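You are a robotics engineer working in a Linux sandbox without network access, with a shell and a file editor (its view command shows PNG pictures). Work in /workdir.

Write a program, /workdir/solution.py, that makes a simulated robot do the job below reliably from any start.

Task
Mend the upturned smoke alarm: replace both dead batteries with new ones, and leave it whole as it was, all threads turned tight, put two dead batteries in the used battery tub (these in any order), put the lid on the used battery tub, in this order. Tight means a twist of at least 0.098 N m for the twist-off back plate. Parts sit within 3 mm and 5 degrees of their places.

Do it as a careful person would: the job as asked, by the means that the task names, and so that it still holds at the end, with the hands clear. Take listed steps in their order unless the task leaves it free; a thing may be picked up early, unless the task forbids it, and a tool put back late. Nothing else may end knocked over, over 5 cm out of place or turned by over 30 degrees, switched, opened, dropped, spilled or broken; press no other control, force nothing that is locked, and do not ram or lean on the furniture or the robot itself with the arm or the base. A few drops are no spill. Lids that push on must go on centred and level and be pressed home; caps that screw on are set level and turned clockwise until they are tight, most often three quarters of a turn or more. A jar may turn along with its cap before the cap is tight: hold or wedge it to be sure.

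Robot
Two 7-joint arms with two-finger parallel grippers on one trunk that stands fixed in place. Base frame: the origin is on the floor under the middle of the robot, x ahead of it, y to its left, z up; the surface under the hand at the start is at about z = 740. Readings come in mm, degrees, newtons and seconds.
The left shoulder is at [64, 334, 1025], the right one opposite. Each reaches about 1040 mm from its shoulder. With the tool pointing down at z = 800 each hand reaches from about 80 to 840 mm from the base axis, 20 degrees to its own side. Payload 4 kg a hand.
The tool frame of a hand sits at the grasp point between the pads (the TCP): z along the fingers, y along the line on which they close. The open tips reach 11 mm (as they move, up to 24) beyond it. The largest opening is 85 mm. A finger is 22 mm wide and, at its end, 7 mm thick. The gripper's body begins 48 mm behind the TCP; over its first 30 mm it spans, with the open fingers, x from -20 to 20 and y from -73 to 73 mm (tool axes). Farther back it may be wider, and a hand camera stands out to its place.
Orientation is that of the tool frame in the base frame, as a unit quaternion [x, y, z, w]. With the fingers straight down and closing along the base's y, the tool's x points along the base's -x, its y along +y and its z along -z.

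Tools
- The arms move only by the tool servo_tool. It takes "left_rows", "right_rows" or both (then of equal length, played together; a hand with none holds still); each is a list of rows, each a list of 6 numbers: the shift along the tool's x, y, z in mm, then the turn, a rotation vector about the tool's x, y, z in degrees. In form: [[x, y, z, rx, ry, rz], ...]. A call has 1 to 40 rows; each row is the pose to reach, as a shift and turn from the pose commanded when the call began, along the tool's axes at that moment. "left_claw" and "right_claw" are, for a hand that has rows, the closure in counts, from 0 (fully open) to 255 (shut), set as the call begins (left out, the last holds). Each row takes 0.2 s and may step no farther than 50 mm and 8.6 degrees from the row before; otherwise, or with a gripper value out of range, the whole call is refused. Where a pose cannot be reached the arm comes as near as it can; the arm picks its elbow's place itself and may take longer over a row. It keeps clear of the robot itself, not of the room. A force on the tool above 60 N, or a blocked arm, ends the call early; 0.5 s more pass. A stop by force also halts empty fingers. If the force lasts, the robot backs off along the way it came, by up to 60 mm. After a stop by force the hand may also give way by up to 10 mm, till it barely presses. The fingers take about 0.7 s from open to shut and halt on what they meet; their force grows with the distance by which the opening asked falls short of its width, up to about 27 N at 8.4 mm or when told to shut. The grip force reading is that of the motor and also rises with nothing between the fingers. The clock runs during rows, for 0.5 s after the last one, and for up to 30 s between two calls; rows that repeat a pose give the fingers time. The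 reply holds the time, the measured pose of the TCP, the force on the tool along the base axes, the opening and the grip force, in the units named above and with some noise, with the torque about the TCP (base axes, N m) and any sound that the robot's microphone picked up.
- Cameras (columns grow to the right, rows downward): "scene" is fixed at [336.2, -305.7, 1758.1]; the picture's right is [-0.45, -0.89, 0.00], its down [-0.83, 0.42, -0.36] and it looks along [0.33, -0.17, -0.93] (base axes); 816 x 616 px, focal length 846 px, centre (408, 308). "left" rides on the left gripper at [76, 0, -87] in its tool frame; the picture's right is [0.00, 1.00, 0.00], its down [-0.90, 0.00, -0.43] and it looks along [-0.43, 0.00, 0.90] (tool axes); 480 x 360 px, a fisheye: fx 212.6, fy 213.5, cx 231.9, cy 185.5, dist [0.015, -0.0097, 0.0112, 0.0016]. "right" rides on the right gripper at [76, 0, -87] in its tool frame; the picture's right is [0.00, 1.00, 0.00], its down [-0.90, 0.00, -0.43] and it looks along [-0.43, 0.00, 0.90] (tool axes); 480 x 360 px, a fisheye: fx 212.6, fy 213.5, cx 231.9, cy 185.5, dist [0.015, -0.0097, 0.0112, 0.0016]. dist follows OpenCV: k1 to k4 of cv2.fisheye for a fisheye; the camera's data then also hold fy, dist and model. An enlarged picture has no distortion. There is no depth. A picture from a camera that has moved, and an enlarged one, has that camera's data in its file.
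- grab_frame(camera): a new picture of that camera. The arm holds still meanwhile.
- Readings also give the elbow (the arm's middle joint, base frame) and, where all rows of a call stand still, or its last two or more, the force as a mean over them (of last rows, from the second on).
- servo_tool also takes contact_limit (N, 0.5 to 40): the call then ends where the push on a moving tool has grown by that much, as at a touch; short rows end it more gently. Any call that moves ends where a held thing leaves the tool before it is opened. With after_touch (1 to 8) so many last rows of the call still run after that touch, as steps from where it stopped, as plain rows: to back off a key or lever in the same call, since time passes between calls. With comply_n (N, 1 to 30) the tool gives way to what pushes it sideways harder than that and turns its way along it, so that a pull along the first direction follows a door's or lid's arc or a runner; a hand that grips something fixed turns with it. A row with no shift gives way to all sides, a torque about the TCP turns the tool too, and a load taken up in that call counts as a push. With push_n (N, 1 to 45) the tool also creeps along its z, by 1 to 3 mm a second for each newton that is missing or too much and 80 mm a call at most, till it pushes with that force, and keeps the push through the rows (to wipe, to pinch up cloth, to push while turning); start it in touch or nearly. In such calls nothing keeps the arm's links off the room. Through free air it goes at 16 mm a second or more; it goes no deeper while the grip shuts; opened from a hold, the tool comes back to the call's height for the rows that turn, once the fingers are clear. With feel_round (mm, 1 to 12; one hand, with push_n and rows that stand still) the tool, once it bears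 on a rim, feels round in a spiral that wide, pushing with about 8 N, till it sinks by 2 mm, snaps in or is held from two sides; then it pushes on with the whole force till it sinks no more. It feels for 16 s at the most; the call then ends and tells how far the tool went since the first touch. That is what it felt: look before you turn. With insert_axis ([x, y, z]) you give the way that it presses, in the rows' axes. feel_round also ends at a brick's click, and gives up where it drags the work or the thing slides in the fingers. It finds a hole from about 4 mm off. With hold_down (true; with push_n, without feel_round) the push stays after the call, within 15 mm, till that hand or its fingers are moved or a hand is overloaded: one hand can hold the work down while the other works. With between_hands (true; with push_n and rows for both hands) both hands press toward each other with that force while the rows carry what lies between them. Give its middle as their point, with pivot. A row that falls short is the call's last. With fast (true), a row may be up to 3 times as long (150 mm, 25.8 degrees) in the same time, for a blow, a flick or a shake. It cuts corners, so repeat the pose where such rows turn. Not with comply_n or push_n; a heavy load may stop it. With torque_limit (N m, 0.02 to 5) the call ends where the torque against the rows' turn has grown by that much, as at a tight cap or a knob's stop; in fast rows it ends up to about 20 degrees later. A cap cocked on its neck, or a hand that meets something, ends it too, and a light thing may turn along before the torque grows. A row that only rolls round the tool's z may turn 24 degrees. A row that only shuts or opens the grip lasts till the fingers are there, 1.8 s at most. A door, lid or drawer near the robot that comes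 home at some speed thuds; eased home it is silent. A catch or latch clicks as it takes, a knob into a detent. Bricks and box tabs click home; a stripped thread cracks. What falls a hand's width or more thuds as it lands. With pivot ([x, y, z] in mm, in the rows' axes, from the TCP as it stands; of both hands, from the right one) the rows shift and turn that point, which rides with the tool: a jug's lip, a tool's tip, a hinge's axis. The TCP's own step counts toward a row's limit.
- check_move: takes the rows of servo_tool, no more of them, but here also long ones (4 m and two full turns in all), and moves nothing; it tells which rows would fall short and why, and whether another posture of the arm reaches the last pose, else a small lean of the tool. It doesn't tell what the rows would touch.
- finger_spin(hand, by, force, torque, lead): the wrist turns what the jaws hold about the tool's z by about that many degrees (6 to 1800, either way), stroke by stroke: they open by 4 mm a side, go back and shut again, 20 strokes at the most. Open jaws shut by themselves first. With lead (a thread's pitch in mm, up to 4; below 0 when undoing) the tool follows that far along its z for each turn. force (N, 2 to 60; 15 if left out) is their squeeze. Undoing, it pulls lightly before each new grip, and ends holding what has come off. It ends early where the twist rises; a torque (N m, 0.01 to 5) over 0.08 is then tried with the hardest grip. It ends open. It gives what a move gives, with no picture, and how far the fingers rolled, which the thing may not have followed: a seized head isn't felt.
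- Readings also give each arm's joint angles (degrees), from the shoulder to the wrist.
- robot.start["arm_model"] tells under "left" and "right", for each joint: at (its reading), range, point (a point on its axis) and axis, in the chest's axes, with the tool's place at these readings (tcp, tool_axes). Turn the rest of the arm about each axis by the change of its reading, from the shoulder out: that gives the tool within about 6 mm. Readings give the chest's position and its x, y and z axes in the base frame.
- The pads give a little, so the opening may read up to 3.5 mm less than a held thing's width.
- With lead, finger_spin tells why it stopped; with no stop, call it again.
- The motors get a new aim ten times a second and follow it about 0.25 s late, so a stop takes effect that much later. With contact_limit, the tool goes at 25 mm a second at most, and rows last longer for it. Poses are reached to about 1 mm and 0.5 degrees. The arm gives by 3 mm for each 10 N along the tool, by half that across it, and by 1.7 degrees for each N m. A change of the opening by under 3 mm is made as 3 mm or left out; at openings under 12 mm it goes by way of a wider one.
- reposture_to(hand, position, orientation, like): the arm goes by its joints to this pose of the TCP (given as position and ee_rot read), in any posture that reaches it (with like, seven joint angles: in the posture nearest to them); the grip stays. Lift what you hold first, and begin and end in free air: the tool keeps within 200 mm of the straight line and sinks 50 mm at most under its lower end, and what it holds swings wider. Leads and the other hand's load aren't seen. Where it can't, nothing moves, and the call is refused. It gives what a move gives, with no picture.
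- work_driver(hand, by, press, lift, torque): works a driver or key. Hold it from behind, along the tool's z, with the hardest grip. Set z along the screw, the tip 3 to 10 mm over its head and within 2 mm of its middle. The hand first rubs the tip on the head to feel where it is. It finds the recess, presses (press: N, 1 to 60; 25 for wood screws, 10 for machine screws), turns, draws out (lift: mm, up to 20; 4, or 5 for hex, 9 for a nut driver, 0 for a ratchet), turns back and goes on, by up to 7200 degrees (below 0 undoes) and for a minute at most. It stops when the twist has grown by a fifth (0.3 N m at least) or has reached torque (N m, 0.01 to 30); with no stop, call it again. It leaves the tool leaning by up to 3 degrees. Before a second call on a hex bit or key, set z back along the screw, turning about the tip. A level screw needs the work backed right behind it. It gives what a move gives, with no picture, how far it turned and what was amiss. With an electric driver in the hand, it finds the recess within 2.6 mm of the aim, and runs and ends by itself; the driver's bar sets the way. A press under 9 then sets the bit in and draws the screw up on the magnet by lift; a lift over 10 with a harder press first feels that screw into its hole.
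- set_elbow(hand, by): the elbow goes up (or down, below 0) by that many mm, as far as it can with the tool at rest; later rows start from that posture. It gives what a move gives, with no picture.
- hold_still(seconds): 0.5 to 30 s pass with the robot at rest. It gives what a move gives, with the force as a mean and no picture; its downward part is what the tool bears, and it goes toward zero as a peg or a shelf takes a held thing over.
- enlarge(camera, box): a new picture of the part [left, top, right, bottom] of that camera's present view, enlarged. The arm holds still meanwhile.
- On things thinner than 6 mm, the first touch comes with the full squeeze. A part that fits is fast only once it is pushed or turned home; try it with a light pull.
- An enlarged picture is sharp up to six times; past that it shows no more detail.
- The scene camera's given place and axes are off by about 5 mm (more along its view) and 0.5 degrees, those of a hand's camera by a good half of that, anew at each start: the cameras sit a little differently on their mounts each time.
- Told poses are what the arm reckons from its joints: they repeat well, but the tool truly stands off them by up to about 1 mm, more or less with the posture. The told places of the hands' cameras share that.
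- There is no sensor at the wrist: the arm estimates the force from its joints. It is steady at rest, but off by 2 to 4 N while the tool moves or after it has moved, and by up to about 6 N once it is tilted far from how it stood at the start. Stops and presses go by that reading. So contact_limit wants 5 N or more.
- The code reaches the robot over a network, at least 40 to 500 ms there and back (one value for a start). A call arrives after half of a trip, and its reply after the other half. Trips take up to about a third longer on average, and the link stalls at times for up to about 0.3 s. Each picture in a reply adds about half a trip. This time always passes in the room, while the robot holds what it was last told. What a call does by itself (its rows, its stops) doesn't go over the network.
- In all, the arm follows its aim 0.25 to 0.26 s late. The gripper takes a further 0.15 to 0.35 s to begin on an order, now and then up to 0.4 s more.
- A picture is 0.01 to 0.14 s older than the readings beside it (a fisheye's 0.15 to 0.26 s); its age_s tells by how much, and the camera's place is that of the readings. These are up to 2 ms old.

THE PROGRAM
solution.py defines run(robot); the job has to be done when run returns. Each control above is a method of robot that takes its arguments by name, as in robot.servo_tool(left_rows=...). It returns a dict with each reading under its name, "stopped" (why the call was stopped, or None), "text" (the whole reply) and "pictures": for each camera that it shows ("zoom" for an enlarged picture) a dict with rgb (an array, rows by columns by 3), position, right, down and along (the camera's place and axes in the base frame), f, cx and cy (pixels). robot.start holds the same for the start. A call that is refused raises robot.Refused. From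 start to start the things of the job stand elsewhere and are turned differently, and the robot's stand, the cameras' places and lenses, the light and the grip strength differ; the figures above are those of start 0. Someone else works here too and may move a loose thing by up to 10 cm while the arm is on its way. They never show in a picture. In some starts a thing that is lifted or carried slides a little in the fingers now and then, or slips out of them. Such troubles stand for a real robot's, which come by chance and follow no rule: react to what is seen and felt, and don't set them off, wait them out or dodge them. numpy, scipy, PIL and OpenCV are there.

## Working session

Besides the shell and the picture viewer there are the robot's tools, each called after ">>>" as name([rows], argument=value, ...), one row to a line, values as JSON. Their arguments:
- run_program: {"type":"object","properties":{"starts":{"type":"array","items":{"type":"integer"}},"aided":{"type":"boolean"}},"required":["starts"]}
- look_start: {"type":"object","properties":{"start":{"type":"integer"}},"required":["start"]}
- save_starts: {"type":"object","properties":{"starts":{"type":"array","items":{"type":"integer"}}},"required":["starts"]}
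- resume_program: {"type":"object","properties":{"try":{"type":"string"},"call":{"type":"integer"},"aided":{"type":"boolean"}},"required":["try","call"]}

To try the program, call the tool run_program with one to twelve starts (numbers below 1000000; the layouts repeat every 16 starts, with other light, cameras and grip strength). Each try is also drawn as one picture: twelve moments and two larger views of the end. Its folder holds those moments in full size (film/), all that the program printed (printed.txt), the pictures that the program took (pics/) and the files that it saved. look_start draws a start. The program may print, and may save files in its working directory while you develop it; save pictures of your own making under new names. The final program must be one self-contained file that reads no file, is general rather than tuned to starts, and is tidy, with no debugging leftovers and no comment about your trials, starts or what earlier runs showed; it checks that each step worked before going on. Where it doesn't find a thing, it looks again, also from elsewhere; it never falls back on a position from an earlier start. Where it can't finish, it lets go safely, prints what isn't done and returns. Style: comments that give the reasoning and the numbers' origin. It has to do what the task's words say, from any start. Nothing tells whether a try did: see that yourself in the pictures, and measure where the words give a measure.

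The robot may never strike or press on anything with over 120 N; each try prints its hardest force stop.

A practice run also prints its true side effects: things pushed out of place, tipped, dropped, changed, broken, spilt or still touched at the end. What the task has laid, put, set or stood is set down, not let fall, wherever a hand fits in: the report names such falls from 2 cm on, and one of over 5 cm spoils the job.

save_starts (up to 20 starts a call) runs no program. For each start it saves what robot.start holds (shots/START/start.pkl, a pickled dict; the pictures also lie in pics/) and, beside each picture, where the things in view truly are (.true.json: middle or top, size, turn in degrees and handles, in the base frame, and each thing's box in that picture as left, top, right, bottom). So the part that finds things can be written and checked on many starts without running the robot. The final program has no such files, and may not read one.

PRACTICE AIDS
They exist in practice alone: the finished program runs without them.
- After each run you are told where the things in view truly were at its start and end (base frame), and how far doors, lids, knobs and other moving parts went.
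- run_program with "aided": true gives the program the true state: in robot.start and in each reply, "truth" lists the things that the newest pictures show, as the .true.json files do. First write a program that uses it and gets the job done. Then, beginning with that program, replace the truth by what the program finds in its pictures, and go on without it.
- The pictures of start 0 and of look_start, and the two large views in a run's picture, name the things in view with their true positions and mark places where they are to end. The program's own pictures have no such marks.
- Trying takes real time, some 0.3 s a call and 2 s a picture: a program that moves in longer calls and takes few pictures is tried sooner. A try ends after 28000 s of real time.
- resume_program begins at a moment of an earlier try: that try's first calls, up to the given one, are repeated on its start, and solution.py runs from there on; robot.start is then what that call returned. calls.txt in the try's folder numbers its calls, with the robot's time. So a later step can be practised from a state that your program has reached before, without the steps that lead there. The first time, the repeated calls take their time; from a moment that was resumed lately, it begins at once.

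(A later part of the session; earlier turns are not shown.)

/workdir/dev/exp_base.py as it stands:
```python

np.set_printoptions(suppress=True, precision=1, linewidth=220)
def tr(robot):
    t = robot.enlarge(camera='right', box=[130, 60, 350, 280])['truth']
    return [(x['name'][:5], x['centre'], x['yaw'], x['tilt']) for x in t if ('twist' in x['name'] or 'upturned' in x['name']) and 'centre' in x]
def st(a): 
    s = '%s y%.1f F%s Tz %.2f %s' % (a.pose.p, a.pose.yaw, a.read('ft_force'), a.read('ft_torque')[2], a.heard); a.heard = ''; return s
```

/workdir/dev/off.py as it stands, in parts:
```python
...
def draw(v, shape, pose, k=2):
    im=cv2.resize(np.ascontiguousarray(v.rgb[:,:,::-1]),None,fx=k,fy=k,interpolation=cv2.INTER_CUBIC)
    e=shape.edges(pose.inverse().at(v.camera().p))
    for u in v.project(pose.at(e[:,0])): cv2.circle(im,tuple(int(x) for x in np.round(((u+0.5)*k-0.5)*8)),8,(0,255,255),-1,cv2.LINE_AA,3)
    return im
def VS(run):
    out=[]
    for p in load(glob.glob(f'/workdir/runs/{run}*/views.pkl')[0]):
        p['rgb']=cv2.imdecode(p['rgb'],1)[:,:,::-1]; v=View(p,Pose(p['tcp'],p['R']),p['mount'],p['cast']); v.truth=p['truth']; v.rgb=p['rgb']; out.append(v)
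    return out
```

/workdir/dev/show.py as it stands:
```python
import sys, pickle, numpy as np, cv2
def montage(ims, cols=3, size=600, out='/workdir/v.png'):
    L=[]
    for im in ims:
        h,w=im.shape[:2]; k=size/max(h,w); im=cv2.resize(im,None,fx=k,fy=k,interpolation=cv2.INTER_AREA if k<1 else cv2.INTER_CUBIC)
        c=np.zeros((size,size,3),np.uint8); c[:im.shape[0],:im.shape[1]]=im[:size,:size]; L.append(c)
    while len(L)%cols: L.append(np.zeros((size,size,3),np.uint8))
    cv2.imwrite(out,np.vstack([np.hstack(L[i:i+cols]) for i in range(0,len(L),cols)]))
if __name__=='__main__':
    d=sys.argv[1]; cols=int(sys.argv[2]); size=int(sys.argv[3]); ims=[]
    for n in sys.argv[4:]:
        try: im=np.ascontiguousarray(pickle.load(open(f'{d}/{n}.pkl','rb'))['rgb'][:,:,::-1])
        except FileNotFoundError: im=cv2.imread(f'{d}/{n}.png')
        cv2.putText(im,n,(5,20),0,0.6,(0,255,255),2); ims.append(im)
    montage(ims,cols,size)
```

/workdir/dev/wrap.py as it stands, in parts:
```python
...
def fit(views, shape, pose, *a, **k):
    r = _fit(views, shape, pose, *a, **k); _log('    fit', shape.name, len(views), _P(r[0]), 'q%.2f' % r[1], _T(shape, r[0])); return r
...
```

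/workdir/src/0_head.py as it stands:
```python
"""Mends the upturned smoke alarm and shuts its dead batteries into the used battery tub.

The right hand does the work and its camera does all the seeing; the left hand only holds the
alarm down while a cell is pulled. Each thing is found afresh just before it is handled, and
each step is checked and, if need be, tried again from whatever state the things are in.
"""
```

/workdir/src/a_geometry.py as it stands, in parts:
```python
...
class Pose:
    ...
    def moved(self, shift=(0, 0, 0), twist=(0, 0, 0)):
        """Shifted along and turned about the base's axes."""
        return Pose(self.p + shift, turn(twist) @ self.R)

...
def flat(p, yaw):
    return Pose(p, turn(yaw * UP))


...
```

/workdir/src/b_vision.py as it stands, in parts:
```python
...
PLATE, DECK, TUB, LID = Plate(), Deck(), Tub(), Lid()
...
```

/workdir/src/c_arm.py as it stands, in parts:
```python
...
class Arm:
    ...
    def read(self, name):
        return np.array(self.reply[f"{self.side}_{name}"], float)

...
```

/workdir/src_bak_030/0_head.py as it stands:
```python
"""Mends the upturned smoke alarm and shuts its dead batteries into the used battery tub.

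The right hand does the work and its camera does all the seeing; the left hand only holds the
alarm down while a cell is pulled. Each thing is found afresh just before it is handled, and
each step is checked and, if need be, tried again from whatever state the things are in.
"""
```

>>> run_program(starts=[103,110,111,112,113,114,115,116,117,118,119,120], aided=true)

```text
start 103: the program ran to its end; ended at 482 s after 257 calls; force stops 0; side effects: none; picture: runs/040_start103/film.png
truly, at the start (base frame, mm): fresh battery middle [659.0, -625.0, 751.0], turned -92.0 degrees; fresh battery middle [707.0, -626.0, 751.0], turned 88.0 degrees; twist-off back plate middle [650.0, -420.0, 795.0], turned -90.0 degrees; dead battery middle [665.0, -421.0, 783.0], turned -90.0 degrees; used battery tub top [548.0, -574.0, 744.0], turned 89.0 degrees; used battery tub middle [548.0, -574.0, 758.0], turned 89.0 degrees; yellow terminal plug middle [546.0, -93.0, 756.0], turned -90.0 degrees; orange terminal plug middle [546.0, -41.0, 756.0], turned -90.0 degrees; white terminal plug middle [546.0, 11.0, 756.0], turned -90.0 degrees; red fuse carrier middle [604.0, -93.0, 756.0], turned -90.0 degrees; red fuse carrier middle [604.0, -41.0, 756.0], turned -90.0 degrees; blue terminal plug middle [546.0, 63.0, 756.0], turned -90.0 degrees; grey relay middle [604.0, 11.0, 758.0], turned -90.0 degrees; grey relay middle [604.0, 63.0, 758.0], turned -90.0 degrees; wing nut middle [662.0, -93.0, 755.0], turned -90.0 degrees; brass thumb nut middle [662.0, -41.0, 753.0], turned -90.0 degrees
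truly, at the end (base frame, mm): fresh battery middle [636.0, -420.0, 783.0], turned -91.0 degrees; fresh battery middle [665.0, -421.0, 783.0], turned -92.0 degrees; twist-off back plate middle [650.0, -420.0, 795.0], turned -93.0 degrees; dead battery middle [532.0, -573.0, 751.0], turned -91.0 degrees; used battery tub top [548.0, -574.0, 744.0], turned 89.0 degrees; used battery tub middle [548.0, -574.0, 758.0], turned 89.0 degrees; green tub lid middle [548.0, -574.0, 773.0], turned -91.0 degrees; small clear tray middle [683.0, -626.0, 746.0], turned -92.0 degrees; upturned smoke alarm middle [650.0, -420.0, 771.0], turned -92.0 degrees; blue terminal plug middle [546.0, 63.0, 756.0], turned -90.0 degrees; white terminal plug middle [546.0, 11.0, 756.0], turned -90.0 degrees; orange terminal plug middle [546.0, -41.0, 756.0], turned -90.0 degrees; battery leaflet middle [882.0, -454.0, 873.0], turned -93.0 degrees; grey relay middle [604.0, 63.0, 758.0], turned -90.0 degrees; grey relay middle [604.0, 11.0, 758.0], turned -90.0 degrees; yellow terminal plug middle [546.0, -93.0, 756.0], turned -90.0 degrees
The job is done.

start 110: the program ran to its end; ended at 459 s after 250 calls; force stops 0; side effects: none; picture: runs/040_start110/film.png
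truly, at the start (base frame, mm): fresh battery middle [549.0, -504.0, 751.0], turned -114.0 degrees; fresh battery middle [593.0, -523.0, 751.0], turned 66.0 degrees; twist-off back plate middle [700.0, -420.0, 795.0], turned -90.0 degrees; dead battery middle [685.0, -421.0, 783.0], turned -90.0 degrees; dead battery middle [714.0, -421.0, 783.0], turned -90.0 degrees; used battery tub top [540.0, -256.0, 744.0], turned 78.0 degrees; used battery tub middle [540.0, -256.0, 758.0], turned 78.0 degrees; yellow terminal plug middle [596.0, -93.0, 756.0], turned -90.0 degrees; orange terminal plug middle [596.0, -41.0, 756.0], turned -90.0 degrees; white terminal plug middle [596.0, 11.0, 756.0], turned -90.0 degrees; red fuse carrier middle [654.0, -93.0, 756.0], turned -90.0 degrees; blue terminal plug middle [596.0, 63.0, 756.0], turned -90.0 degrees; red fuse carrier middle [654.0, -41.0, 756.0], turned -90.0 degrees; grey relay middle [654.0, 11.0, 758.0], turned -90.0 degrees; grey relay middle [654.0, 63.0, 758.0], turned -90.0 degrees; wing nut middle [712.0, -93.0, 755.0], turned -90.0 degrees
truly, at the end (base frame, mm): fresh battery middle [685.0, -420.0, 783.0], turned -91.0 degrees; fresh battery middle [714.0, -421.0, 783.0], turned -92.0 degrees; twist-off back plate middle [700.0, -420.0, 795.0], turned -93.0 degrees; dead battery middle [529.0, -254.0, 751.0], turned -102.0 degrees; used battery tub top [542.0, -256.0, 744.0], turned 77.0 degrees; used battery tub middle [542.0, -256.0, 758.0], turned 77.0 degrees; green tub lid middle [542.0, -256.0, 773.0], turned -103.0 degrees; yellow terminal plug middle [596.0, -93.0, 756.0], turned -90.0 degrees; red fuse carrier middle [654.0, -93.0, 756.0], turned -90.0 degrees; upturned smoke alarm middle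 [700.0, -420.0, 771.0], turned -92.0 degrees; orange terminal plug middle [596.0, -41.0, 756.0], turned -90.0 degrees; wing nut middle [712.0, -93.0, 755.0], turned -90.0 degrees; red fuse carrier middle [654.0, -41.0, 756.0], turned -90.0 degrees; small clear tray middle [571.0, -514.0, 746.0], turned -115.0 degrees; white terminal plug middle [596.0, 11.0, 756.0], turned -90.0 degrees; brass thumb nut middle [712.0, -41.0, 753.0], turned -90.0 degrees
The job is done.

start 111: the program ran to its end; ended at 455 s after 257 calls; force stops 0; side effects: none; picture: runs/040_start111/film.png
truly, at the start (base frame, mm): fresh battery middle [557.0, -598.0, 751.0], turned -53.0 degrees; fresh battery middle [596.0, -570.0, 751.0], turned 127.0 degrees; twist-off back plate middle [650.0, -420.0, 795.0], turned -90.0 degrees; used battery tub top [500.0, -338.0, 744.0], turned 48.0 degrees; used battery tub middle [500.0, -338.0, 758.0], turned 48.0 degrees; orange terminal plug middle [546.0, -41.0, 756.0], turned -90.0 degrees; yellow terminal plug middle [546.0, -93.0, 756.0], turned -90.0 degrees; white terminal plug middle [546.0, 11.0, 756.0], turned -90.0 degrees; small clear tray middle [577.0, -584.0, 746.0], turned -53.0 degrees; blue terminal plug middle [546.0, 63.0, 756.0], turned -90.0 degrees; red fuse carrier middle [604.0, -41.0, 756.0], turned -90.0 degrees; grey relay middle [604.0, 11.0, 758.0], turned -90.0 degrees; red fuse carrier middle [604.0, -93.0, 756.0], turned -90.0 degrees; grey relay middle [604.0, 63.0, 758.0], turned -90.0 degrees; upturned smoke alarm middle [650.0, -420.0, 771.0], turned -90.0 degrees; dark parts holder middle [645.0, -15.0, 748.0], turned -90.0 degrees
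truly, at the end (base frame, mm): fresh battery middle [665.0, -421.0, 783.0], turned -91.0 degrees; fresh battery middle [636.0, -420.0, 783.0], turned -91.0 degrees; twist-off back plate middle [650.0, -420.0, 795.0], turned -93.0 degrees; used battery tub top [498.0, -337.0, 744.0], turned 48.0 degrees; used battery tub middle [498.0, -337.0, 758.0], turned 48.0 degrees; green tub lid middle [498.0, -337.0, 773.0], turned 48.0 degrees; upturned smoke alarm middle [650.0, -420.0, 771.0], turned -92.0 degrees; yellow terminal plug middle [546.0, -93.0, 756.0], turned -90.0 degrees; red fuse carrier middle [604.0, -93.0, 756.0], turned -90.0 degrees; small clear tray middle [577.0, -584.0, 746.0], turned -53.0 degrees; blue terminal plug middle [546.0, 63.0, 756.0], turned -90.0 degrees; wing nut middle [662.0, -93.0, 755.0], turned -90.0 degrees; white terminal plug middle [546.0, 11.0, 756.0], turned -90.0 degrees; orange terminal plug middle [546.0, -41.0, 756.0], turned -90.0 degrees; red fuse carrier middle [604.0, -41.0, 756.0], turned -90.0 degrees; grey relay middle [604.0, 63.0, 758.0], turned -90.0 degrees
The job is done.

start 112: the program ran to its end; ended at 501 s after 261 calls; force stops 0; side effects: none; picture: runs/040_start112/film.png
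truly, at the start (base frame, mm): fresh battery middle [664.0, -639.0, 751.0], turned -53.0 degrees; fresh battery middle [702.0, -610.0, 751.0], turned 127.0 degrees; twist-off back plate middle [700.0, -420.0, 795.0], turned -90.0 degrees; dead battery middle [714.0, -421.0, 783.0], turned -90.0 degrees; used battery tub top [693.0, -233.0, 744.0], turned 92.0 degrees; used battery tub middle [693.0, -233.0, 758.0], turned 92.0 degrees; white terminal plug middle [596.0, 11.0, 756.0], turned -90.0 degrees; orange terminal plug middle [596.0, -41.0, 756.0], turned -90.0 degrees; blue terminal plug middle [596.0, 63.0, 756.0], turned -90.0 degrees; yellow terminal plug middle [596.0, -93.0, 756.0], turned -90.0 degrees; grey relay middle [654.0, 11.0, 758.0], turned -90.0 degrees; red fuse carrier middle [654.0, -41.0, 756.0], turned -90.0 degrees; grey relay middle [654.0, 63.0, 758.0], turned -90.0 degrees; red fuse carrier middle [654.0, -93.0, 756.0], turned -90.0 degrees; brass thumb nut middle [712.0, 11.0, 753.0], turned -90.0 degrees; brass thumb nut middle [712.0, -41.0, 753.0], turned -90.0 degrees
truly, at the end (base frame, mm): fresh battery middle [685.0, -420.0, 783.0], turned -92.0 degrees; fresh battery middle [714.0, -421.0, 783.0], turned -91.0 degrees; twist-off back plate middle [700.0, -420.0, 795.0], turned -93.0 degrees; used battery tub top [694.0, -233.0, 744.0], turned 92.0 degrees; used battery tub middle [694.0, -233.0, 758.0], turned 92.0 degrees; green tub lid middle [694.0, -233.0, 773.0], turned -88.0 degrees; wing nut middle [712.0, -93.0, 755.0], turned -90.0 degrees; red fuse carrier middle [654.0, -93.0, 756.0], turned -90.0 degrees; upturned smoke alarm middle [700.0, -420.0, 771.0], turned -92.0 degrees; yellow terminal plug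 middle [596.0, -93.0, 756.0], turned -90.0 degrees; display unit middle [783.0, -67.0, 757.0], turned -90.0 degrees; brass thumb nut middle [712.0, -41.0, 753.0], turned -90.0 degrees; red fuse carrier middle [654.0, -41.0, 756.0], turned -90.0 degrees; orange terminal plug middle [596.0, -41.0, 756.0], turned -90.0 degrees; dark parts holder middle [695.0, -15.0, 748.0], turned -90.0 degrees; grey relay middle [654.0, 11.0, 758.0], turned -90.0 degrees
The job is done.

start 113: the program ran to its end; ended at 438 s after 253 calls; force stops 0; side effects: none; picture: runs/040_start113/film.png
truly, at the start (base frame, mm): fresh battery middle [583.0, -548.0, 751.0], turned -97.0 degrees; fresh battery middle [631.0, -555.0, 751.0], turned 83.0 degrees; twist-off back plate middle [650.0, -420.0, 795.0], turned -90.0 degrees; dead battery middle [636.0, -421.0, 783.0], turned -90.0 degrees; dead battery middle [665.0, -421.0, 783.0], turned -90.0 degrees; used battery tub top [573.0, -245.0, 744.0], turned -117.0 degrees; used battery tub middle [573.0, -245.0, 758.0], turned -117.0 degrees; orange terminal plug middle [546.0, -41.0, 756.0], turned -90.0 degrees; white terminal plug middle [546.0, 11.0, 756.0], turned -90.0 degrees; yellow terminal plug middle [546.0, -93.0, 756.0], turned -90.0 degrees; blue terminal plug middle [546.0, 63.0, 756.0], turned -90.0 degrees; small clear tray middle [607.0, -551.0, 746.0], turned -97.0 degrees; grey relay middle [604.0, 11.0, 758.0], turned -90.0 degrees; red fuse carrier middle [604.0, -41.0, 756.0], turned -90.0 degrees; red fuse carrier middle [604.0, -93.0, 756.0], turned -90.0 degrees; grey relay middle [604.0, 63.0, 758.0], turned -90.0 degrees
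truly, at the end (base frame, mm): fresh battery middle [636.0, -420.0, 783.0], turned -91.0 degrees; fresh battery middle [665.0, -421.0, 783.0], turned -92.0 degrees; twist-off back plate middle [650.0, -420.0, 795.0], turned -93.0 degrees; used battery tub top [574.0, -246.0, 744.0], turned -117.0 degrees; used battery tub middle [574.0, -246.0, 758.0], turned -117.0 degrees; green tub lid middle [574.0, -246.0, 773.0], turned -117.0 degrees; yellow terminal plug middle [546.0, -93.0, 756.0], turned -90.0 degrees; red fuse carrier middle [604.0, -93.0, 756.0], turned -90.0 degrees; upturned smoke alarm middle [650.0, -420.0, 771.0], turned -92.0 degrees; wing nut middle [662.0, -93.0, 755.0], turned -90.0 degrees; orange terminal plug middle [546.0, -41.0, 756.0], turned -90.0 degrees; red fuse carrier middle [604.0, -41.0, 756.0], turned -90.0 degrees; brass thumb nut middle [662.0, -41.0, 753.0], turned -90.0 degrees; display unit middle [733.0, -67.0, 757.0], turned -90.0 degrees; dark parts holder middle [645.0, -15.0, 748.0], turned -90.0 degrees; grey relay middle [604.0, 11.0, 758.0], turned -90.0 degrees
The job is done.

start 114: the program ran to its end; ended at 525 s after 281 calls; force stops 0; side effects: none; picture: runs/040_start114/film.png
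truly, at the start (base frame, mm): fresh battery middle [641.0, -591.0, 751.0], turned -106.0 degrees; fresh battery middle [687.0, -604.0, 751.0], turned 74.0 degrees; twist-off back plate middle [750.0, -470.0, 795.0], turned -90.0 degrees; dead battery middle [765.0, -471.0, 783.0], turned -90.0 degrees; used battery tub top [622.0, -466.0, 744.0], turned 0.0 degrees; used battery tub middle [622.0, -466.0, 758.0], turned 0.0 degrees; blue terminal plug middle [646.0, 13.0, 756.0], turned -90.0 degrees; white terminal plug middle [646.0, -39.0, 756.0], turned -90.0 degrees; orange terminal plug middle [646.0, -91.0, 756.0], turned -90.0 degrees; yellow terminal plug middle [646.0, -143.0, 756.0], turned -90.0 degrees; grey relay middle [704.0, 13.0, 758.0], turned -90.0 degrees; grey relay middle [704.0, -39.0, 758.0], turned -90.0 degrees; red fuse carrier middle [704.0, -91.0, 756.0], turned -90.0 degrees
truly, at the end (base frame, mm): fresh battery middle [736.0, -470.0, 783.0], turned -91.0 degrees; fresh battery middle [765.0, -471.0, 783.0], turned -91.0 degrees; twist-off back plate middle [750.0, -470.0, 795.0], turned -93.0 degrees; used battery tub top [623.0, -466.0, 744.0], turned 0.0 degrees; used battery tub middle [623.0, -466.0, 758.0], turned 0.0 degrees; green tub lid middle [623.0, -466.0, 773.0], turned 0.0 degrees; upturned smoke alarm middle [750.0, -470.0, 771.0], turned -92.0 degrees; small clear tray middle [664.0, -598.0, 746.0], turned -107.0 degrees; battery leaflet middle [971.0, -465.0, 873.0], turned -90.0 degrees; yellow terminal plug middle [646.0, -143.0, 756.0], turned -90.0 degrees; red fuse carrier middle [704.0, -143.0, 756.0], turned -90.0 degrees; wing nut middle [762.0, -143.0, 755.0], turned -90.0 degrees; blue terminal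 plug middle [646.0, 13.0, 756.0], turned -90.0 degrees; orange terminal plug middle [646.0, -91.0, 756.0], turned -90.0 degrees; white terminal plug middle [646.0, -39.0, 756.0], turned -90.0 degrees; red fuse carrier middle [704.0, -91.0, 756.0], turned -90.0 degrees
While trying to put the second dead battery in the tub: the fingers don't get down beside the dead battery
The job is done.

start 115: the program ran to its end; ended at 436 s after 256 calls; force stops 0; side effects: none; picture: runs/040_start115/film.png
truly, at the start (base frame, mm): fresh battery middle [628.0, -616.0, 751.0], turned -76.0 degrees; fresh battery middle [674.0, -604.0, 751.0], turned 104.0 degrees; twist-off back plate middle [650.0, -420.0, 795.0], turned -90.0 degrees; dead battery middle [664.0, -421.0, 783.0], turned -90.0 degrees; used battery tub top [517.0, -431.0, 744.0], turned -148.0 degrees; used battery tub middle [517.0, -431.0, 758.0], turned -148.0 degrees; yellow terminal plug middle [546.0, -93.0, 756.0], turned -90.0 degrees; orange terminal plug middle [546.0, -41.0, 756.0], turned -90.0 degrees; white terminal plug middle [546.0, 11.0, 756.0], turned -90.0 degrees; red fuse carrier middle [604.0, -93.0, 756.0], turned -90.0 degrees; red fuse carrier middle [604.0, -41.0, 756.0], turned -90.0 degrees; blue terminal plug middle [546.0, 63.0, 756.0], turned -90.0 degrees; grey relay middle [604.0, 11.0, 758.0], turned -90.0 degrees; grey relay middle [604.0, 63.0, 758.0], turned -90.0 degrees; wing nut middle [662.0, -93.0, 755.0], turned -90.0 degrees; brass thumb nut middle [662.0, -41.0, 753.0], turned -90.0 degrees
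truly, at the end (base frame, mm): fresh battery middle [635.0, -420.0, 783.0], turned -92.0 degrees; fresh battery middle [664.0, -421.0, 783.0], turned -91.0 degrees; twist-off back plate middle [650.0, -420.0, 795.0], turned -93.0 degrees; used battery tub top [519.0, -432.0, 744.0], turned -148.0 degrees; used battery tub middle [519.0, -432.0, 758.0], turned -148.0 degrees; green tub lid middle [519.0, -432.0, 773.0], turned 32.0 degrees; upturned smoke alarm middle [650.0, -420.0, 771.0], turned -92.0 degrees; small clear tray middle [650.0, -610.0, 746.0], turned -76.0 degrees; blue terminal plug middle [546.0, 63.0, 756.0], turned -90.0 degrees; white terminal plug middle [546.0, 11.0, 756.0], turned -90.0 degrees; orange terminal plug middle [546.0, -41.0, 756.0], turned -90.0 degrees; grey relay middle [604.0, 63.0, 758.0], turned -90.0 degrees; battery leaflet middle [881.0, -382.0, 873.0], turned -93.0 degrees; grey relay middle [604.0, 11.0, 758.0], turned -90.0 degrees; yellow terminal plug middle [546.0, -93.0, 756.0], turned -90.0 degrees; red fuse carrier middle [604.0, -41.0, 756.0], turned -90.0 degrees
The job is done.

start 116: the program ran to its end; ended at 471 s after 267 calls; force stops 0; side effects: none; picture: runs/040_start116/film.png
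truly, at the start (base frame, mm): fresh battery middle [674.0, -583.0, 751.0], turned -88.0 degrees; fresh battery middle [722.0, -582.0, 751.0], turned 92.0 degrees; twist-off back plate middle [650.0, -420.0, 795.0], turned -90.0 degrees; dead battery middle [664.0, -421.0, 783.0], turned -90.0 degrees; used battery tub top [554.0, -219.0, 744.0], turned 0.0 degrees; used battery tub middle [554.0, -219.0, 758.0], turned 0.0 degrees; yellow terminal plug middle [546.0, -93.0, 756.0], turned -90.0 degrees; orange terminal plug middle [546.0, -41.0, 756.0], turned -90.0 degrees; red fuse carrier middle [604.0, -93.0, 756.0], turned -90.0 degrees; red fuse carrier middle [604.0, -41.0, 756.0], turned -90.0 degrees; white terminal plug middle [546.0, 11.0, 756.0], turned -90.0 degrees; grey relay middle [604.0, 11.0, 758.0], turned -90.0 degrees; wing nut middle [662.0, -93.0, 755.0], turned -90.0 degrees; brass thumb nut middle [662.0, -41.0, 753.0], turned -90.0 degrees; blue terminal plug middle [546.0, 63.0, 756.0], turned -90.0 degrees; dark parts holder middle [645.0, -15.0, 748.0], turned -90.0 degrees
truly, at the end (base frame, mm): fresh battery middle [664.0, -421.0, 783.0], turned -92.0 degrees; fresh battery middle [635.0, -420.0, 783.0], turned -91.0 degrees; twist-off back plate middle [650.0, -420.0, 795.0], turned -93.0 degrees; used battery tub top [555.0, -219.0, 744.0], turned 0.0 degrees; used battery tub middle [555.0, -219.0, 758.0], turned 0.0 degrees; green tub lid middle [555.0, -219.0, 773.0], turned 0.0 degrees; yellow terminal plug middle [546.0, -93.0, 756.0], turned -90.0 degrees; red fuse carrier middle [604.0, -93.0, 756.0], turned -90.0 degrees; wing nut middle [662.0, -93.0, 755.0], turned -90.0 degrees; orange terminal plug middle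 [546.0, -41.0, 756.0], turned -90.0 degrees; red fuse carrier middle [604.0, -41.0, 756.0], turned -90.0 degrees; upturned smoke alarm middle [650.0, -420.0, 771.0], turned -92.0 degrees; brass thumb nut middle [662.0, -41.0, 753.0], turned -90.0 degrees; white terminal plug middle [546.0, 11.0, 756.0], turned -90.0 degrees; display unit middle [733.0, -67.0, 757.0], turned -90.0 degrees; dark parts holder middle [645.0, -15.0, 748.0], turned -90.0 degrees
While trying to take the back plate off: it slipped out of the fingers
The job is done.

start 117: the program ran to its end; ended at 438 s after 257 calls; force stops 0; side effects: none; picture: runs/040_start117/film.png
truly, at the start (base frame, mm): fresh battery middle [634.0, -647.0, 751.0], turned -52.0 degrees; fresh battery middle [672.0, -617.0, 751.0], turned 128.0 degrees; twist-off back plate middle [650.0, -420.0, 795.0], turned -90.0 degrees; dead battery middle [665.0, -421.0, 783.0], turned -90.0 degrees; used battery tub top [408.0, -268.0, 744.0], turned -151.0 degrees; used battery tub middle [408.0, -268.0, 758.0], turned -151.0 degrees; orange terminal plug middle [546.0, -41.0, 756.0], turned -90.0 degrees; white terminal plug middle [546.0, 11.0, 756.0], turned -90.0 degrees; yellow terminal plug middle [546.0, -93.0, 756.0], turned -90.0 degrees; blue terminal plug middle [546.0, 63.0, 756.0], turned -90.0 degrees; red fuse carrier middle [604.0, -41.0, 756.0], turned -90.0 degrees; grey relay middle [604.0, 11.0, 758.0], turned -90.0 degrees; red fuse carrier middle [604.0, -93.0, 756.0], turned -90.0 degrees; grey relay middle [604.0, 63.0, 758.0], turned -90.0 degrees; upturned smoke alarm middle [650.0, -420.0, 771.0], turned -90.0 degrees; dark parts holder middle [645.0, -15.0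, 748.0], turned -90.0 degrees
truly, at the end (base frame, mm): fresh battery middle [636.0, -420.0, 783.0], turned -91.0 degrees; fresh battery middle [665.0, -421.0, 783.0], turned -91.0 degrees; twist-off back plate middle [650.0, -420.0, 795.0], turned -92.0 degrees; used battery tub top [409.0, -267.0, 744.0], turned -152.0 degrees; used battery tub middle [409.0, -267.0, 758.0], turned -152.0 degrees; green tub lid middle [409.0, -267.0, 773.0], turned 28.0 degrees; yellow terminal plug middle [546.0, -93.0, 756.0], turned -90.0 degrees; red fuse carrier middle [604.0, -93.0, 756.0], turned -90.0 degrees; orange terminal plug middle [546.0, -41.0, 756.0], turned -90.0 degrees; upturned smoke alarm middle [650.0, -420.0, 771.0], turned -92.0 degrees; blue terminal plug middle [546.0, 63.0, 756.0], turned -90.0 degrees; white terminal plug middle [546.0, 11.0, 756.0], turned -90.0 degrees; red fuse carrier middle [604.0, -41.0, 756.0], turned -90.0 degrees; wing nut middle [662.0, -93.0, 755.0], turned -90.0 degrees; grey relay middle [604.0, 63.0, 758.0], turned -90.0 degrees; grey relay middle [604.0, 11.0, 758.0], turned -90.0 degrees
The job is done.

start 118: the program ran to its end; ended at 469 s after 278 calls; force stops 0; side effects: none; picture: runs/040_start118/film.png
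truly, at the start (base frame, mm): fresh battery middle [736.0, -563.0, 751.0], turned -85.0 degrees; fresh battery middle [784.0, -559.0, 751.0], turned 95.0 degrees; twist-off back plate middle [700.0, -420.0, 795.0], turned -90.0 degrees; dead battery middle [714.0, -421.0, 783.0], turned -90.0 degrees; used battery tub top [618.0, -231.0, 744.0], turned 24.0 degrees; used battery tub middle [618.0, -231.0, 758.0], turned 24.0 degrees; orange terminal plug middle [596.0, -41.0, 756.0], turned -90.0 degrees; yellow terminal plug middle [596.0, -93.0, 756.0], turned -90.0 degrees; white terminal plug middle [596.0, 11.0, 756.0], turned -90.0 degrees; red fuse carrier middle [654.0, -41.0, 756.0], turned -90.0 degrees; red fuse carrier middle [654.0, -93.0, 756.0], turned -90.0 degrees; grey relay middle [654.0, 11.0, 758.0], turned -90.0 degrees; blue terminal plug middle [596.0, 63.0, 756.0], turned -90.0 degrees; grey relay middle [654.0, 63.0, 758.0], turned -90.0 degrees; brass thumb nut middle [712.0, -41.0, 753.0], turned -90.0 degrees; wing nut middle [712.0, -93.0, 755.0], turned -90.0 degrees
truly, at the end (base frame, mm): fresh battery middle [715.0, -421.0, 783.0], turned -92.0 degrees; fresh battery middle [686.0, -420.0, 783.0], turned -92.0 degrees; twist-off back plate middle [700.0, -420.0, 795.0], turned -93.0 degrees; used battery tub top [620.0, -230.0, 744.0], turned 24.0 degrees; used battery tub middle [620.0, -230.0, 758.0], turned 24.0 degrees; green tub lid middle [620.0, -230.0, 773.0], turned 24.0 degrees; yellow terminal plug middle [596.0, -93.0, 756.0], turned -90.0 degrees; red fuse carrier middle [654.0, -93.0, 756.0], turned -90.0 degrees; wing nut middle [712.0, -93.0, 755.0], turned -90.0 degrees; orange terminal plug middle [596.0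, -41.0, 756.0], turned -90.0 degrees; upturned smoke alarm middle [700.0, -420.0, 771.0], turned -91.0 degrees; red fuse carrier middle [654.0, -41.0, 756.0], turned -90.0 degrees; brass thumb nut middle [712.0, -41.0, 753.0], turned -90.0 degrees; display unit middle [783.0, -67.0, 757.0], turned -90.0 degrees; dark parts holder middle [695.0, -15.0, 748.0], turned -90.0 degrees; white terminal plug middle [596.0, 11.0, 756.0], turned -90.0 degrees
While trying to take the back plate off: it slipped out of the fingers
The job is done.

start 119: the program ran to its end; ended at 448 s after 251 calls; force stops 0; side effects: none; picture: runs/040_start119/film.png
truly, at the start (base frame, mm): fresh battery middle [659.0, -625.0, 751.0], turned -92.0 degrees; fresh battery middle [707.0, -626.0, 751.0], turned 88.0 degrees; twist-off back plate middle [650.0, -420.0, 795.0], turned -90.0 degrees; dead battery middle [665.0, -421.0, 783.0], turned -90.0 degrees; used battery tub top [548.0, -574.0, 744.0], turned 89.0 degrees; used battery tub middle [548.0, -574.0, 758.0], turned 89.0 degrees; orange terminal plug middle [546.0, -41.0, 756.0], turned -90.0 degrees; yellow terminal plug middle [546.0, -93.0, 756.0], turned -90.0 degrees; white terminal plug middle [546.0, 11.0, 756.0], turned -90.0 degrees; blue terminal plug middle [546.0, 63.0, 756.0], turned -90.0 degrees; red fuse carrier middle [604.0, -41.0, 756.0], turned -90.0 degrees; grey relay middle [604.0, 11.0, 758.0], turned -90.0 degrees; red fuse carrier middle [604.0, -93.0, 756.0], turned -90.0 degrees; grey relay middle [604.0, 63.0, 758.0], turned -90.0 degrees; dark parts holder middle [645.0, -15.0, 748.0], turned -90.0 degrees; brass thumb nut middle [662.0, -41.0, 753.0], turned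 -90.0 degrees
truly, at the end (base frame, mm): fresh battery middle [636.0, -420.0, 783.0], turned -91.0 degrees; fresh battery middle [665.0, -421.0, 783.0], turned -92.0 degrees; twist-off back plate middle [650.0, -420.0, 795.0], turned -93.0 degrees; used battery tub top [550.0, -574.0, 744.0], turned 89.0 degrees; used battery tub middle [550.0, -574.0, 758.0], turned 89.0 degrees; green tub lid middle [550.0, -574.0, 773.0], turned -91.0 degrees; small clear tray middle [683.0, -626.0, 746.0], turned -92.0 degrees; upturned smoke alarm middle [650.0, -420.0, 771.0], turned -91.0 degrees; blue terminal plug middle [546.0, 63.0, 756.0], turned -90.0 degrees; white terminal plug middle [546.0, 11.0, 756.0], turned -90.0 degrees; orange terminal plug middle [546.0, -41.0, 756.0], turned -90.0 degrees; battery leaflet middle [882.0, -454.0, 873.0], turned -93.0 degrees; grey relay middle [604.0, 63.0, 758.0], turned -90.0 degrees; grey relay middle [604.0, 11.0, 758.0], turned -90.0 degrees; yellow terminal plug middle [546.0, -93.0, 756.0], turned -90.0 degrees; red fuse carrier middle [604.0, -41.0, 756.0], turned -90.0 degrees
The job is done.

start 120: the program ran to its end; ended at 490 s after 264 calls; force stops 0; side effects: none; picture: runs/040_start120/film.png
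truly, at the start (base frame, mm): fresh battery middle [527.0, -602.0, 751.0], turned -100.0 degrees; fresh battery middle [575.0, -610.0, 751.0], turned 80.0 degrees; twist-off back plate middle [650.0, -420.0, 795.0], turned -90.0 degrees; dead battery middle [664.0, -421.0, 783.0], turned -90.0 degrees; used battery tub top [538.0, -235.0, 744.0], turned 165.0 degrees; used battery tub middle [538.0, -235.0, 758.0], turned 165.0 degrees; small clear tray middle [551.0, -606.0, 746.0], turned -100.0 degrees; white terminal plug middle [546.0, 11.0, 756.0], turned -90.0 degrees; orange terminal plug middle [546.0, -41.0, 756.0], turned -90.0 degrees; blue terminal plug middle [546.0, 63.0, 756.0], turned -90.0 degrees; yellow terminal plug middle [546.0, -93.0, 756.0], turned -90.0 degrees; grey relay middle [604.0, 11.0, 758.0], turned -90.0 degrees; red fuse carrier middle [604.0, -41.0, 756.0], turned -90.0 degrees; grey relay middle [604.0, 63.0, 758.0], turned -90.0 degrees; red fuse carrier middle [604.0, -93.0, 756.0], turned -90.0 degrees; upturned smoke alarm middle [650.0, -420.0, 771.0], turned -90.0 degrees
truly, at the end (base frame, mm): fresh battery middle [664.0, -421.0, 783.0], turned -92.0 degrees; fresh battery middle [635.0, -420.0, 783.0], turned -92.0 degrees; twist-off back plate middle [650.0, -420.0, 795.0], turned -93.0 degrees; used battery tub top [538.0, -237.0, 744.0], turned 165.0 degrees; used battery tub middle [538.0, -237.0, 758.0], turned 165.0 degrees; green tub lid middle [538.0, -237.0, 773.0], turned -15.0 degrees; yellow terminal plug middle [546.0, -93.0, 756.0], turned -90.0 degrees; red fuse carrier middle [604.0, -93.0, 756.0], turned -90.0 degrees; wing nut middle [662.0, -93.0, 755.0], turned -90.0 degrees; orange terminal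 plug middle [546.0, -41.0, 756.0], turned -90.0 degrees; upturned smoke alarm middle [650.0, -420.0, 771.0], turned -92.0 degrees; red fuse carrier middle [604.0, -41.0, 756.0], turned -90.0 degrees; brass thumb nut middle [662.0, -41.0, 753.0], turned -90.0 degrees; white terminal plug middle [546.0, 11.0, 756.0], turned -90.0 degrees; grey relay middle [604.0, 11.0, 758.0], turned -90.0 degrees; dark parts holder middle [645.0, -15.0, 748.0], turned -90.0 degrees
The job is done.
```

```bash
cd /workdir; python3 dev/margins.py 040; grep -B16 "grip TROUBLE" runs/040_start114/log.txt | cut -c1-170; grep -h "table\|plate 6" runs/040_start103/log.txt; grep -h "<  lower" runs/040*/log.txt | awk '{printf "%s ",$3}'
```

```text
table              n 12  739.16(112) 739.26(120) 739.36(113)  .. 739.66 .. 739.76(115) 739.86(103) 739.96(119)
q back plate 6     n 12  0.95(103) 0.95(110) 0.95(112)  .. 0.96 .. 0.97(113) 0.97(116) 0.97(120)
q back plate 2     n 50  0.72(117) 0.75(112) 0.75(119)  .. 0.89 .. 0.97(113) 0.97(120) 0.97(120)
q open alarm 1     n110  0.66(112) 0.66(117) 0.66(118)  .. 0.86 .. 0.98(120) 0.98(120) 0.99(113)
q tub 1            n 86  0.48(118) 0.55(115) 0.55(115)  .. 0.87 .. 0.98(103) 0.98(103) 0.98(103)
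q new battery 3    n 24  0.57(115) 0.71(112) 0.72(117)  .. 0.79 .. 0.88(113) 0.90(103) 0.90(113)
q lid 2            n 24  0.54(115) 0.54(118) 0.73(116)  .. 0.85 .. 0.90(103) 0.90(117) 0.90(118)
closed dyaw        n 12  -3.00(115) -2.80(103) -2.80(112)  .. -2.70 .. -2.50(118) -2.40(113) -2.30(117)
closed dz          n 12  -0.50(116) -0.20(111) -0.10(114)  .. 0.10 .. 0.20(118) 0.20(113) 0.30(117)
closed d           n 12  0.10(113) 0.10(119) 0.14(120)  .. 0.22 .. 0.50(115) 0.54(111) 1.02(117)
closed tilt        n 12  0.10(111) 0.10(112) 0.22(103)  .. 0.30 .. 0.57(117) 0.58(110) 0.73(118)
seated dyaw        n 12  29.50(120) 30.00(103) 30.10(111)  .. 30.60 .. 30.90(112) 30.90(115) 31.20(113)
seated dz          n 12  -0.30(110) -0.30(114) -0.10(116)  .. 0.40 .. 0.50(113) 0.50(120) 0.60(118)
seated d           n 12  0.10(116) 0.14(118) 0.28(110)  .. 0.54 .. 0.72(103) 0.72(113) 1.14(111)
seated tilt        n 12  0.00(103) 0.10(116) 0.20(111)  .. 0.40 .. 0.54(117) 0.61(110) 0.92(118)
lid dz             n 12  0.24(117) 0.34(103) 0.34(116)  .. 0.44 .. 0.64(114) 0.64(115) 1.14(119)
lid tilt           n 12  0.00(113) 0.20(115) 0.22(112)  .. 0.32 .. 0.45(118) 1.00(110) 1.08(114)
pick back plate    n 76  0.79(114) 0.80(118) 0.81(112)  .. 0.89 .. 0.92(114) 0.92(116) 0.93(114)
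pick open alarm    n 61  0.74(119) 0.75(103) 0.75(115)  .. 0.81 .. 0.84(120) 0.84(120) 0.85(114)
pick tub           n 86  0.97(120) 0.98(110) 0.98(110)  .. 0.98 .. 0.99(119) 0.99(119) 0.99(119)
pick new battery   n 36  0.68(119) 0.69(119) 0.70(118)  .. 0.72 .. 0.77(116) 0.78(117) 0.78(120)
pick lid           n 25  0.70(111) 0.70(117) 0.72(113)  .. 0.73 .. 0.75(103) 0.75(113) 0.75(117)
stays-follows      n 12  0.13(112) 0.15(119) 0.15(111)  .. 0.17 .. 0.21(117) 0.26(114) 0.27(115)
area1              n 13  573.00(119) 595.00(110) 618.00(114)  .. 634.00 .. 650.00(120) 653.00(118) 694.00(113)
area2              n 12  1180.00(119) 1199.00(110) 1202.00(116)  .. 1269.00 .. 1318.00(111) 1340.00(120) 1364.00(113)
see_load back      n 12  0.97(114) 0.97(115) 0.98(103)  .. 0.99 .. 1.00(116) 1.00(117) 1.00(118)
see_load lid       n 12  0.81(112) 0.88(114) 0.90(119)  .. 0.91 .. 0.93(111) 0.93(116) 0.94(103)
twist              n 12  0.46(111) 0.47(116) 0.49(110)  .. 0.54 .. 0.61(112) 0.70(117) 0.74(120)
press F            n 22  9.00(103) 9.40(116) 9.80(114)  .. 11.80 .. 13.80(111) 14.20(118) 14.80(117)
      #93 t185 l [ 676.7 -383.6  831.7] y130.5 F [ 0.7 -1.8  0.6] Tz -0.1 op 0.0   
      #94 t186 l [ 698.6 -409.7  812.7] y130.4 F [-1.1 -2.6  3.3] Tz 0.11 op 0.0   
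> feel [ 710.3 -422.8  801.9] y130.5 l[-45.6 -39. ] 14
      #95 t188 l [ 705.5 -417.6  806.6] y130.7 F [ 0.1 -2.5  1.6] Tz 0.0 op 0.0 {'contact_limit': 6} (left hand): the force on the tool changed by as much 
<  feel 8.53
      #96 t190 l [ 706.  -417.9  806.2] y130.5 F [-9.8  9.9  7.1] Tz -0.06 op 0.0 {'push_n': 20, 'hold_down': True}  
      #97 view 26
    fit open alarm 1 [ 750.9 -470.3  790.3] y-89.3 l[0. 0.] q0.76  TRUE d=[-0.1 -0.3 19.3] dy=-0.3 tilt 0
> grip dead battery [ 765.5 -470.2  782.8] y-89.3 l[0. 0.] None 17.50 [ 0. -3.  0.]
      #98 t195 r [ 763.1 -470.1  848.6] y90.9 F [-0.4 -0.3 -1.1] Tz 0.07 op 18.4 {'right_claw': 201}  
      #99 t197 r [ 763.5 -470.   820. ] y91.0 F [-0.4  0.8 -0.9] Tz 0.14 op 18.4 {'contact_limit': 10}  
> feel [ 764.4 -470.2  802.2] y90.7 l[ 0. -3.] 2.00
      #100 t199 r [ 765.1 -470.3  807.5] y90.5 F [-0.5  2.5  0. ] Tz 0.08 op 18.4 {'contact_limit': 6} (right hand): the force on the tool changed by as muc 
      #101 t201 r [ 764.9 -470.2  810.2] y90.5 F [-1.4  0.4 -3. ] Tz 0.03 op 18.4   
      #102 t202 r [ 765.  -470.3  807.2] y90.5 F [-0.6 -0.5  0.5] Tz 0.14 op 18.4 {'contact_limit': 6} (right hand): the force on the tool changed by as muc 
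<  feel 4.95
<  grip TROUBLE the fingers don't get down beside the dead battery
    fit back plate 6 [ 650.8 -420.5  795.9] y-90.2 l[0. 0.] q0.95  TRUE d=[ 0.8 -0.5  0.9] dy=-0.2 tilt 0
   table 739.86 mount [3.07, 2.64, -8.2, 0.22, -0.24, -0.42]
> locate back plate 63.00
> locate back plate 63.00
> locate back plate 63.00
> locate back plate 63.00
0.62 -0.51 14.02 0.49 -0.12 0.68 1.83 -0.12 0.06 13.64 0.06 0.52 -0.14 1.23 -0.18 -0.05 13.67 -0.08 0.51 0.42 1.49 0.57 0.26 13.17 0.66 -0.04 0.16 2.85 0.86 -0.00 13.11 -0.04 0.27 0.53 1.39 -0.68 -0.01 13.61 0.28 0.03 -0.11 1.84 -0.34 -0.05 13.46 -0.10 -0.27 -0.10 1.61 0.65 0.16 13.55 0.07 -0.02 -0.02 1.36 -0.08 0.35 13.15 0.70 -0.33 -0.17 1.59 0.64 0.14 13.06 -0.75 -0.55 0.09 1.06 0.00 -0.13 13.53 0.57 0.58 0.34 1.74 0.71 0.24 13.77 -0.62 0.64 0.66 0.96 
```

```bash
cd /workdir; grep -B8 -A2 "fit lid 2.*q0.5" runs/040_start11[58]/log.txt | cut -c1-190; cat exp.sh; ls dev
```

```text
runs/040_start115/log.txt-> inspect lid [ 518.  -433.1  778.4] y-147.9 l[ 0. -0.] 
runs/040_start115/log.txt-      #252 t428 r [ 441.4 -480.3  849.8] y-148.1 F [ 1.2  1.  -0.4] Tz 0.03 op 44.8 {'right_claw': 120}  
runs/040_start115/log.txt-      #253 view 51
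runs/040_start115/log.txt-    pick lid score 0.74
runs/040_start115/log.txt-<  inspect ( [ 519.3 -433.1  776.8] y32.2 l[0. 0.])
runs/040_start115/log.txt-    fit lid 1 [ 519.9 -433.1  776.8] y31.8 l[0. 0.] q0.48  TRUE d=[ 0.9 -1.1  3.8] dy=-0.2 tilt 0
runs/040_start115/log.txt-      #254 t431 r [ 519.7 -433.   849.4] y-148.1 F [1.3 0.9 1.9] Tz 0.03 op 71.7 {'right_claw': 40}  
runs/040_start115/log.txt-      #255 view 52
runs/040_start115/log.txt:    fit lid 2 [ 518.9 -433.3  778.9] y31.9 l[ 0.2 -0. ] q0.54  TRUE d=[-0.1 -1.3  5.9] dy=-0.1 tilt 0
runs/040_start115/log.txt-<  locate [ 518.9 -433.3  778.9] y31.9 l[ 0.2 -0. ]
runs/040_start115/log.txt-<  tub_is_closed True
--
runs/040_start118/log.txt-> inspect lid [ 757. -301.  751.] y70.9 l[0. 0.] 
runs/040_start118/log.txt-      #247 t418 r [ 786.8 -216.2  850.2] y70.6 F [0.2 0.4 0.9] Tz -0.12 op 44.7 {'right_claw': 120}  
runs/040_start118/log.txt-      #248 view 51
runs/040_start118/log.txt-    pick lid score 0.74
runs/040_start118/log.txt-<  inspect ( [ 759.6 -301.   750.7] y70.2 l[0. 0.])
runs/040_start118/log.txt-    fit lid 1 [ 759.8 -301.3  750.7] y70.9 l[0. 0.] q0.70  TRUE d=[ 0.8 -1.3  5.7] dy=179.9 tilt 0
runs/040_start118/log.txt-      #249 t420 r [ 760.2 -301.3  849.5] y71.0 F [ 1.   0.5 -0.8] Tz -0.19 op 71.9 {'right_claw': 40}  
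runs/040_start118/log.txt-      #250 view 52
runs/040_start118/log.txt:    fit lid 2 [ 759.7 -300.4  751.2] y71.1 l[-2.6  0.9] q0.54  TRUE d=[ 0.7 -0.4  6.2] dy=-179.9 tilt 0
runs/040_start118/log.txt-<  locate [ 759.7 -300.4  751.2] y71.1 l[-2.6  0.9]
runs/040_start118/log.txt-> grip lid [ 759.7 -300.4  751.2] y71.1 l[-2.6  0.9] None
#!/bin/bash
cd /workdir; cat src/0_head.py src/a_geometry.py src/b_vision.py src/c_arm.py > solution.py; cat dev/exp_base.py $1 >> solution.py; python3 -m py_compile solution.py
all.py
b_vision_old.py
base.py
cal.py
cal2.py
cal3.py
cal4.py
drops.py
eA.py
eB.py
eC.py
eD.py
eE.py
exp_base.py
f.py
fault.py
loc.py
margins.py
off.py
ortho.py
pitch.py
pre.py
probe1.py
show.py
sub.py
sum.sh
t1.py
t2.py
t3.py
undo.py
undo2.py
v.py
wrap.py
```

```bash
cd /workdir; cat > dev/lid.py <<'EOF'
exec(open('dev/off.py').read())
ims = []
for run, idx, pose in (('040_start115', (51, 52), flat([518.9, -433.3, 778.9], 31.9)), ('040_start118', (51, 52), flat([759.7, -300.4, 751.2], 71.1).moved(twist=[-2.6, 0.9, 0]))):
    vs = VS(run); views = [vs[i] for i in idx]
    p = pose
    for k in range(3):
        p, q = fit(views, LID, p, [3, 3, 3, 8, 8, 3], (3.0, 3.0, 1.5, 0.8)); print(run, p.p, p.yaw, p.lean, q)
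    ims += [draw(v, LID, pose, 1) for v in views]
cv2.imwrite('v.png', np.hstack([cv2.resize(i, (480, 480)) for i in ims]))
EOF
python3 dev/lid.py; cat dev/exp_base.py
```

```text
040_start115 [ 518.97 -433.4   778.9 ] 31.891532575991203 [ 0.18  0.01 -0.  ] 0.5210590958595276
040_start115 [ 518.98 -433.41  778.9 ] 31.91874796812179 [0.22 0.05 0.  ] 0.5150585174560547
040_start115 [ 518.98 -433.42  778.91] 31.92327419879087 [ 0.23  0.05 -0.  ] 0.5147899389266968
040_start118 [ 759.69 -300.23  751.46] 71.1818836599883 [-3.18  1.01 -0.  ] 0.5522692203521729
040_start118 [ 759.74 -300.07  751.63] 71.18334172022469 [-3.65  1.17 -0.  ] 0.5741945505142212
040_start118 [ 759.77 -300.02  751.69] 71.18546691603318 [-3.78  1.29 -0.  ] 0.5922272801399231

np.set_printoptions(suppress=True, precision=1, linewidth=220)
def tr(robot):
    t = robot.enlarge(camera='right', box=[130, 60, 350, 280])['truth']
    return [(x['name'][:5], x['centre'], x['yaw'], x['tilt']) for x in t if ('twist' in x['name'] or 'upturned' in x['name']) and 'centre' in x]
def st(a): 
    s = '%s y%.1f F%s Tz %.2f %s' % (a.pose.p, a.pose.yaw, a.read('ft_force'), a.read('ft_torque')[2], a.heard); a.heard = ''; return s
```

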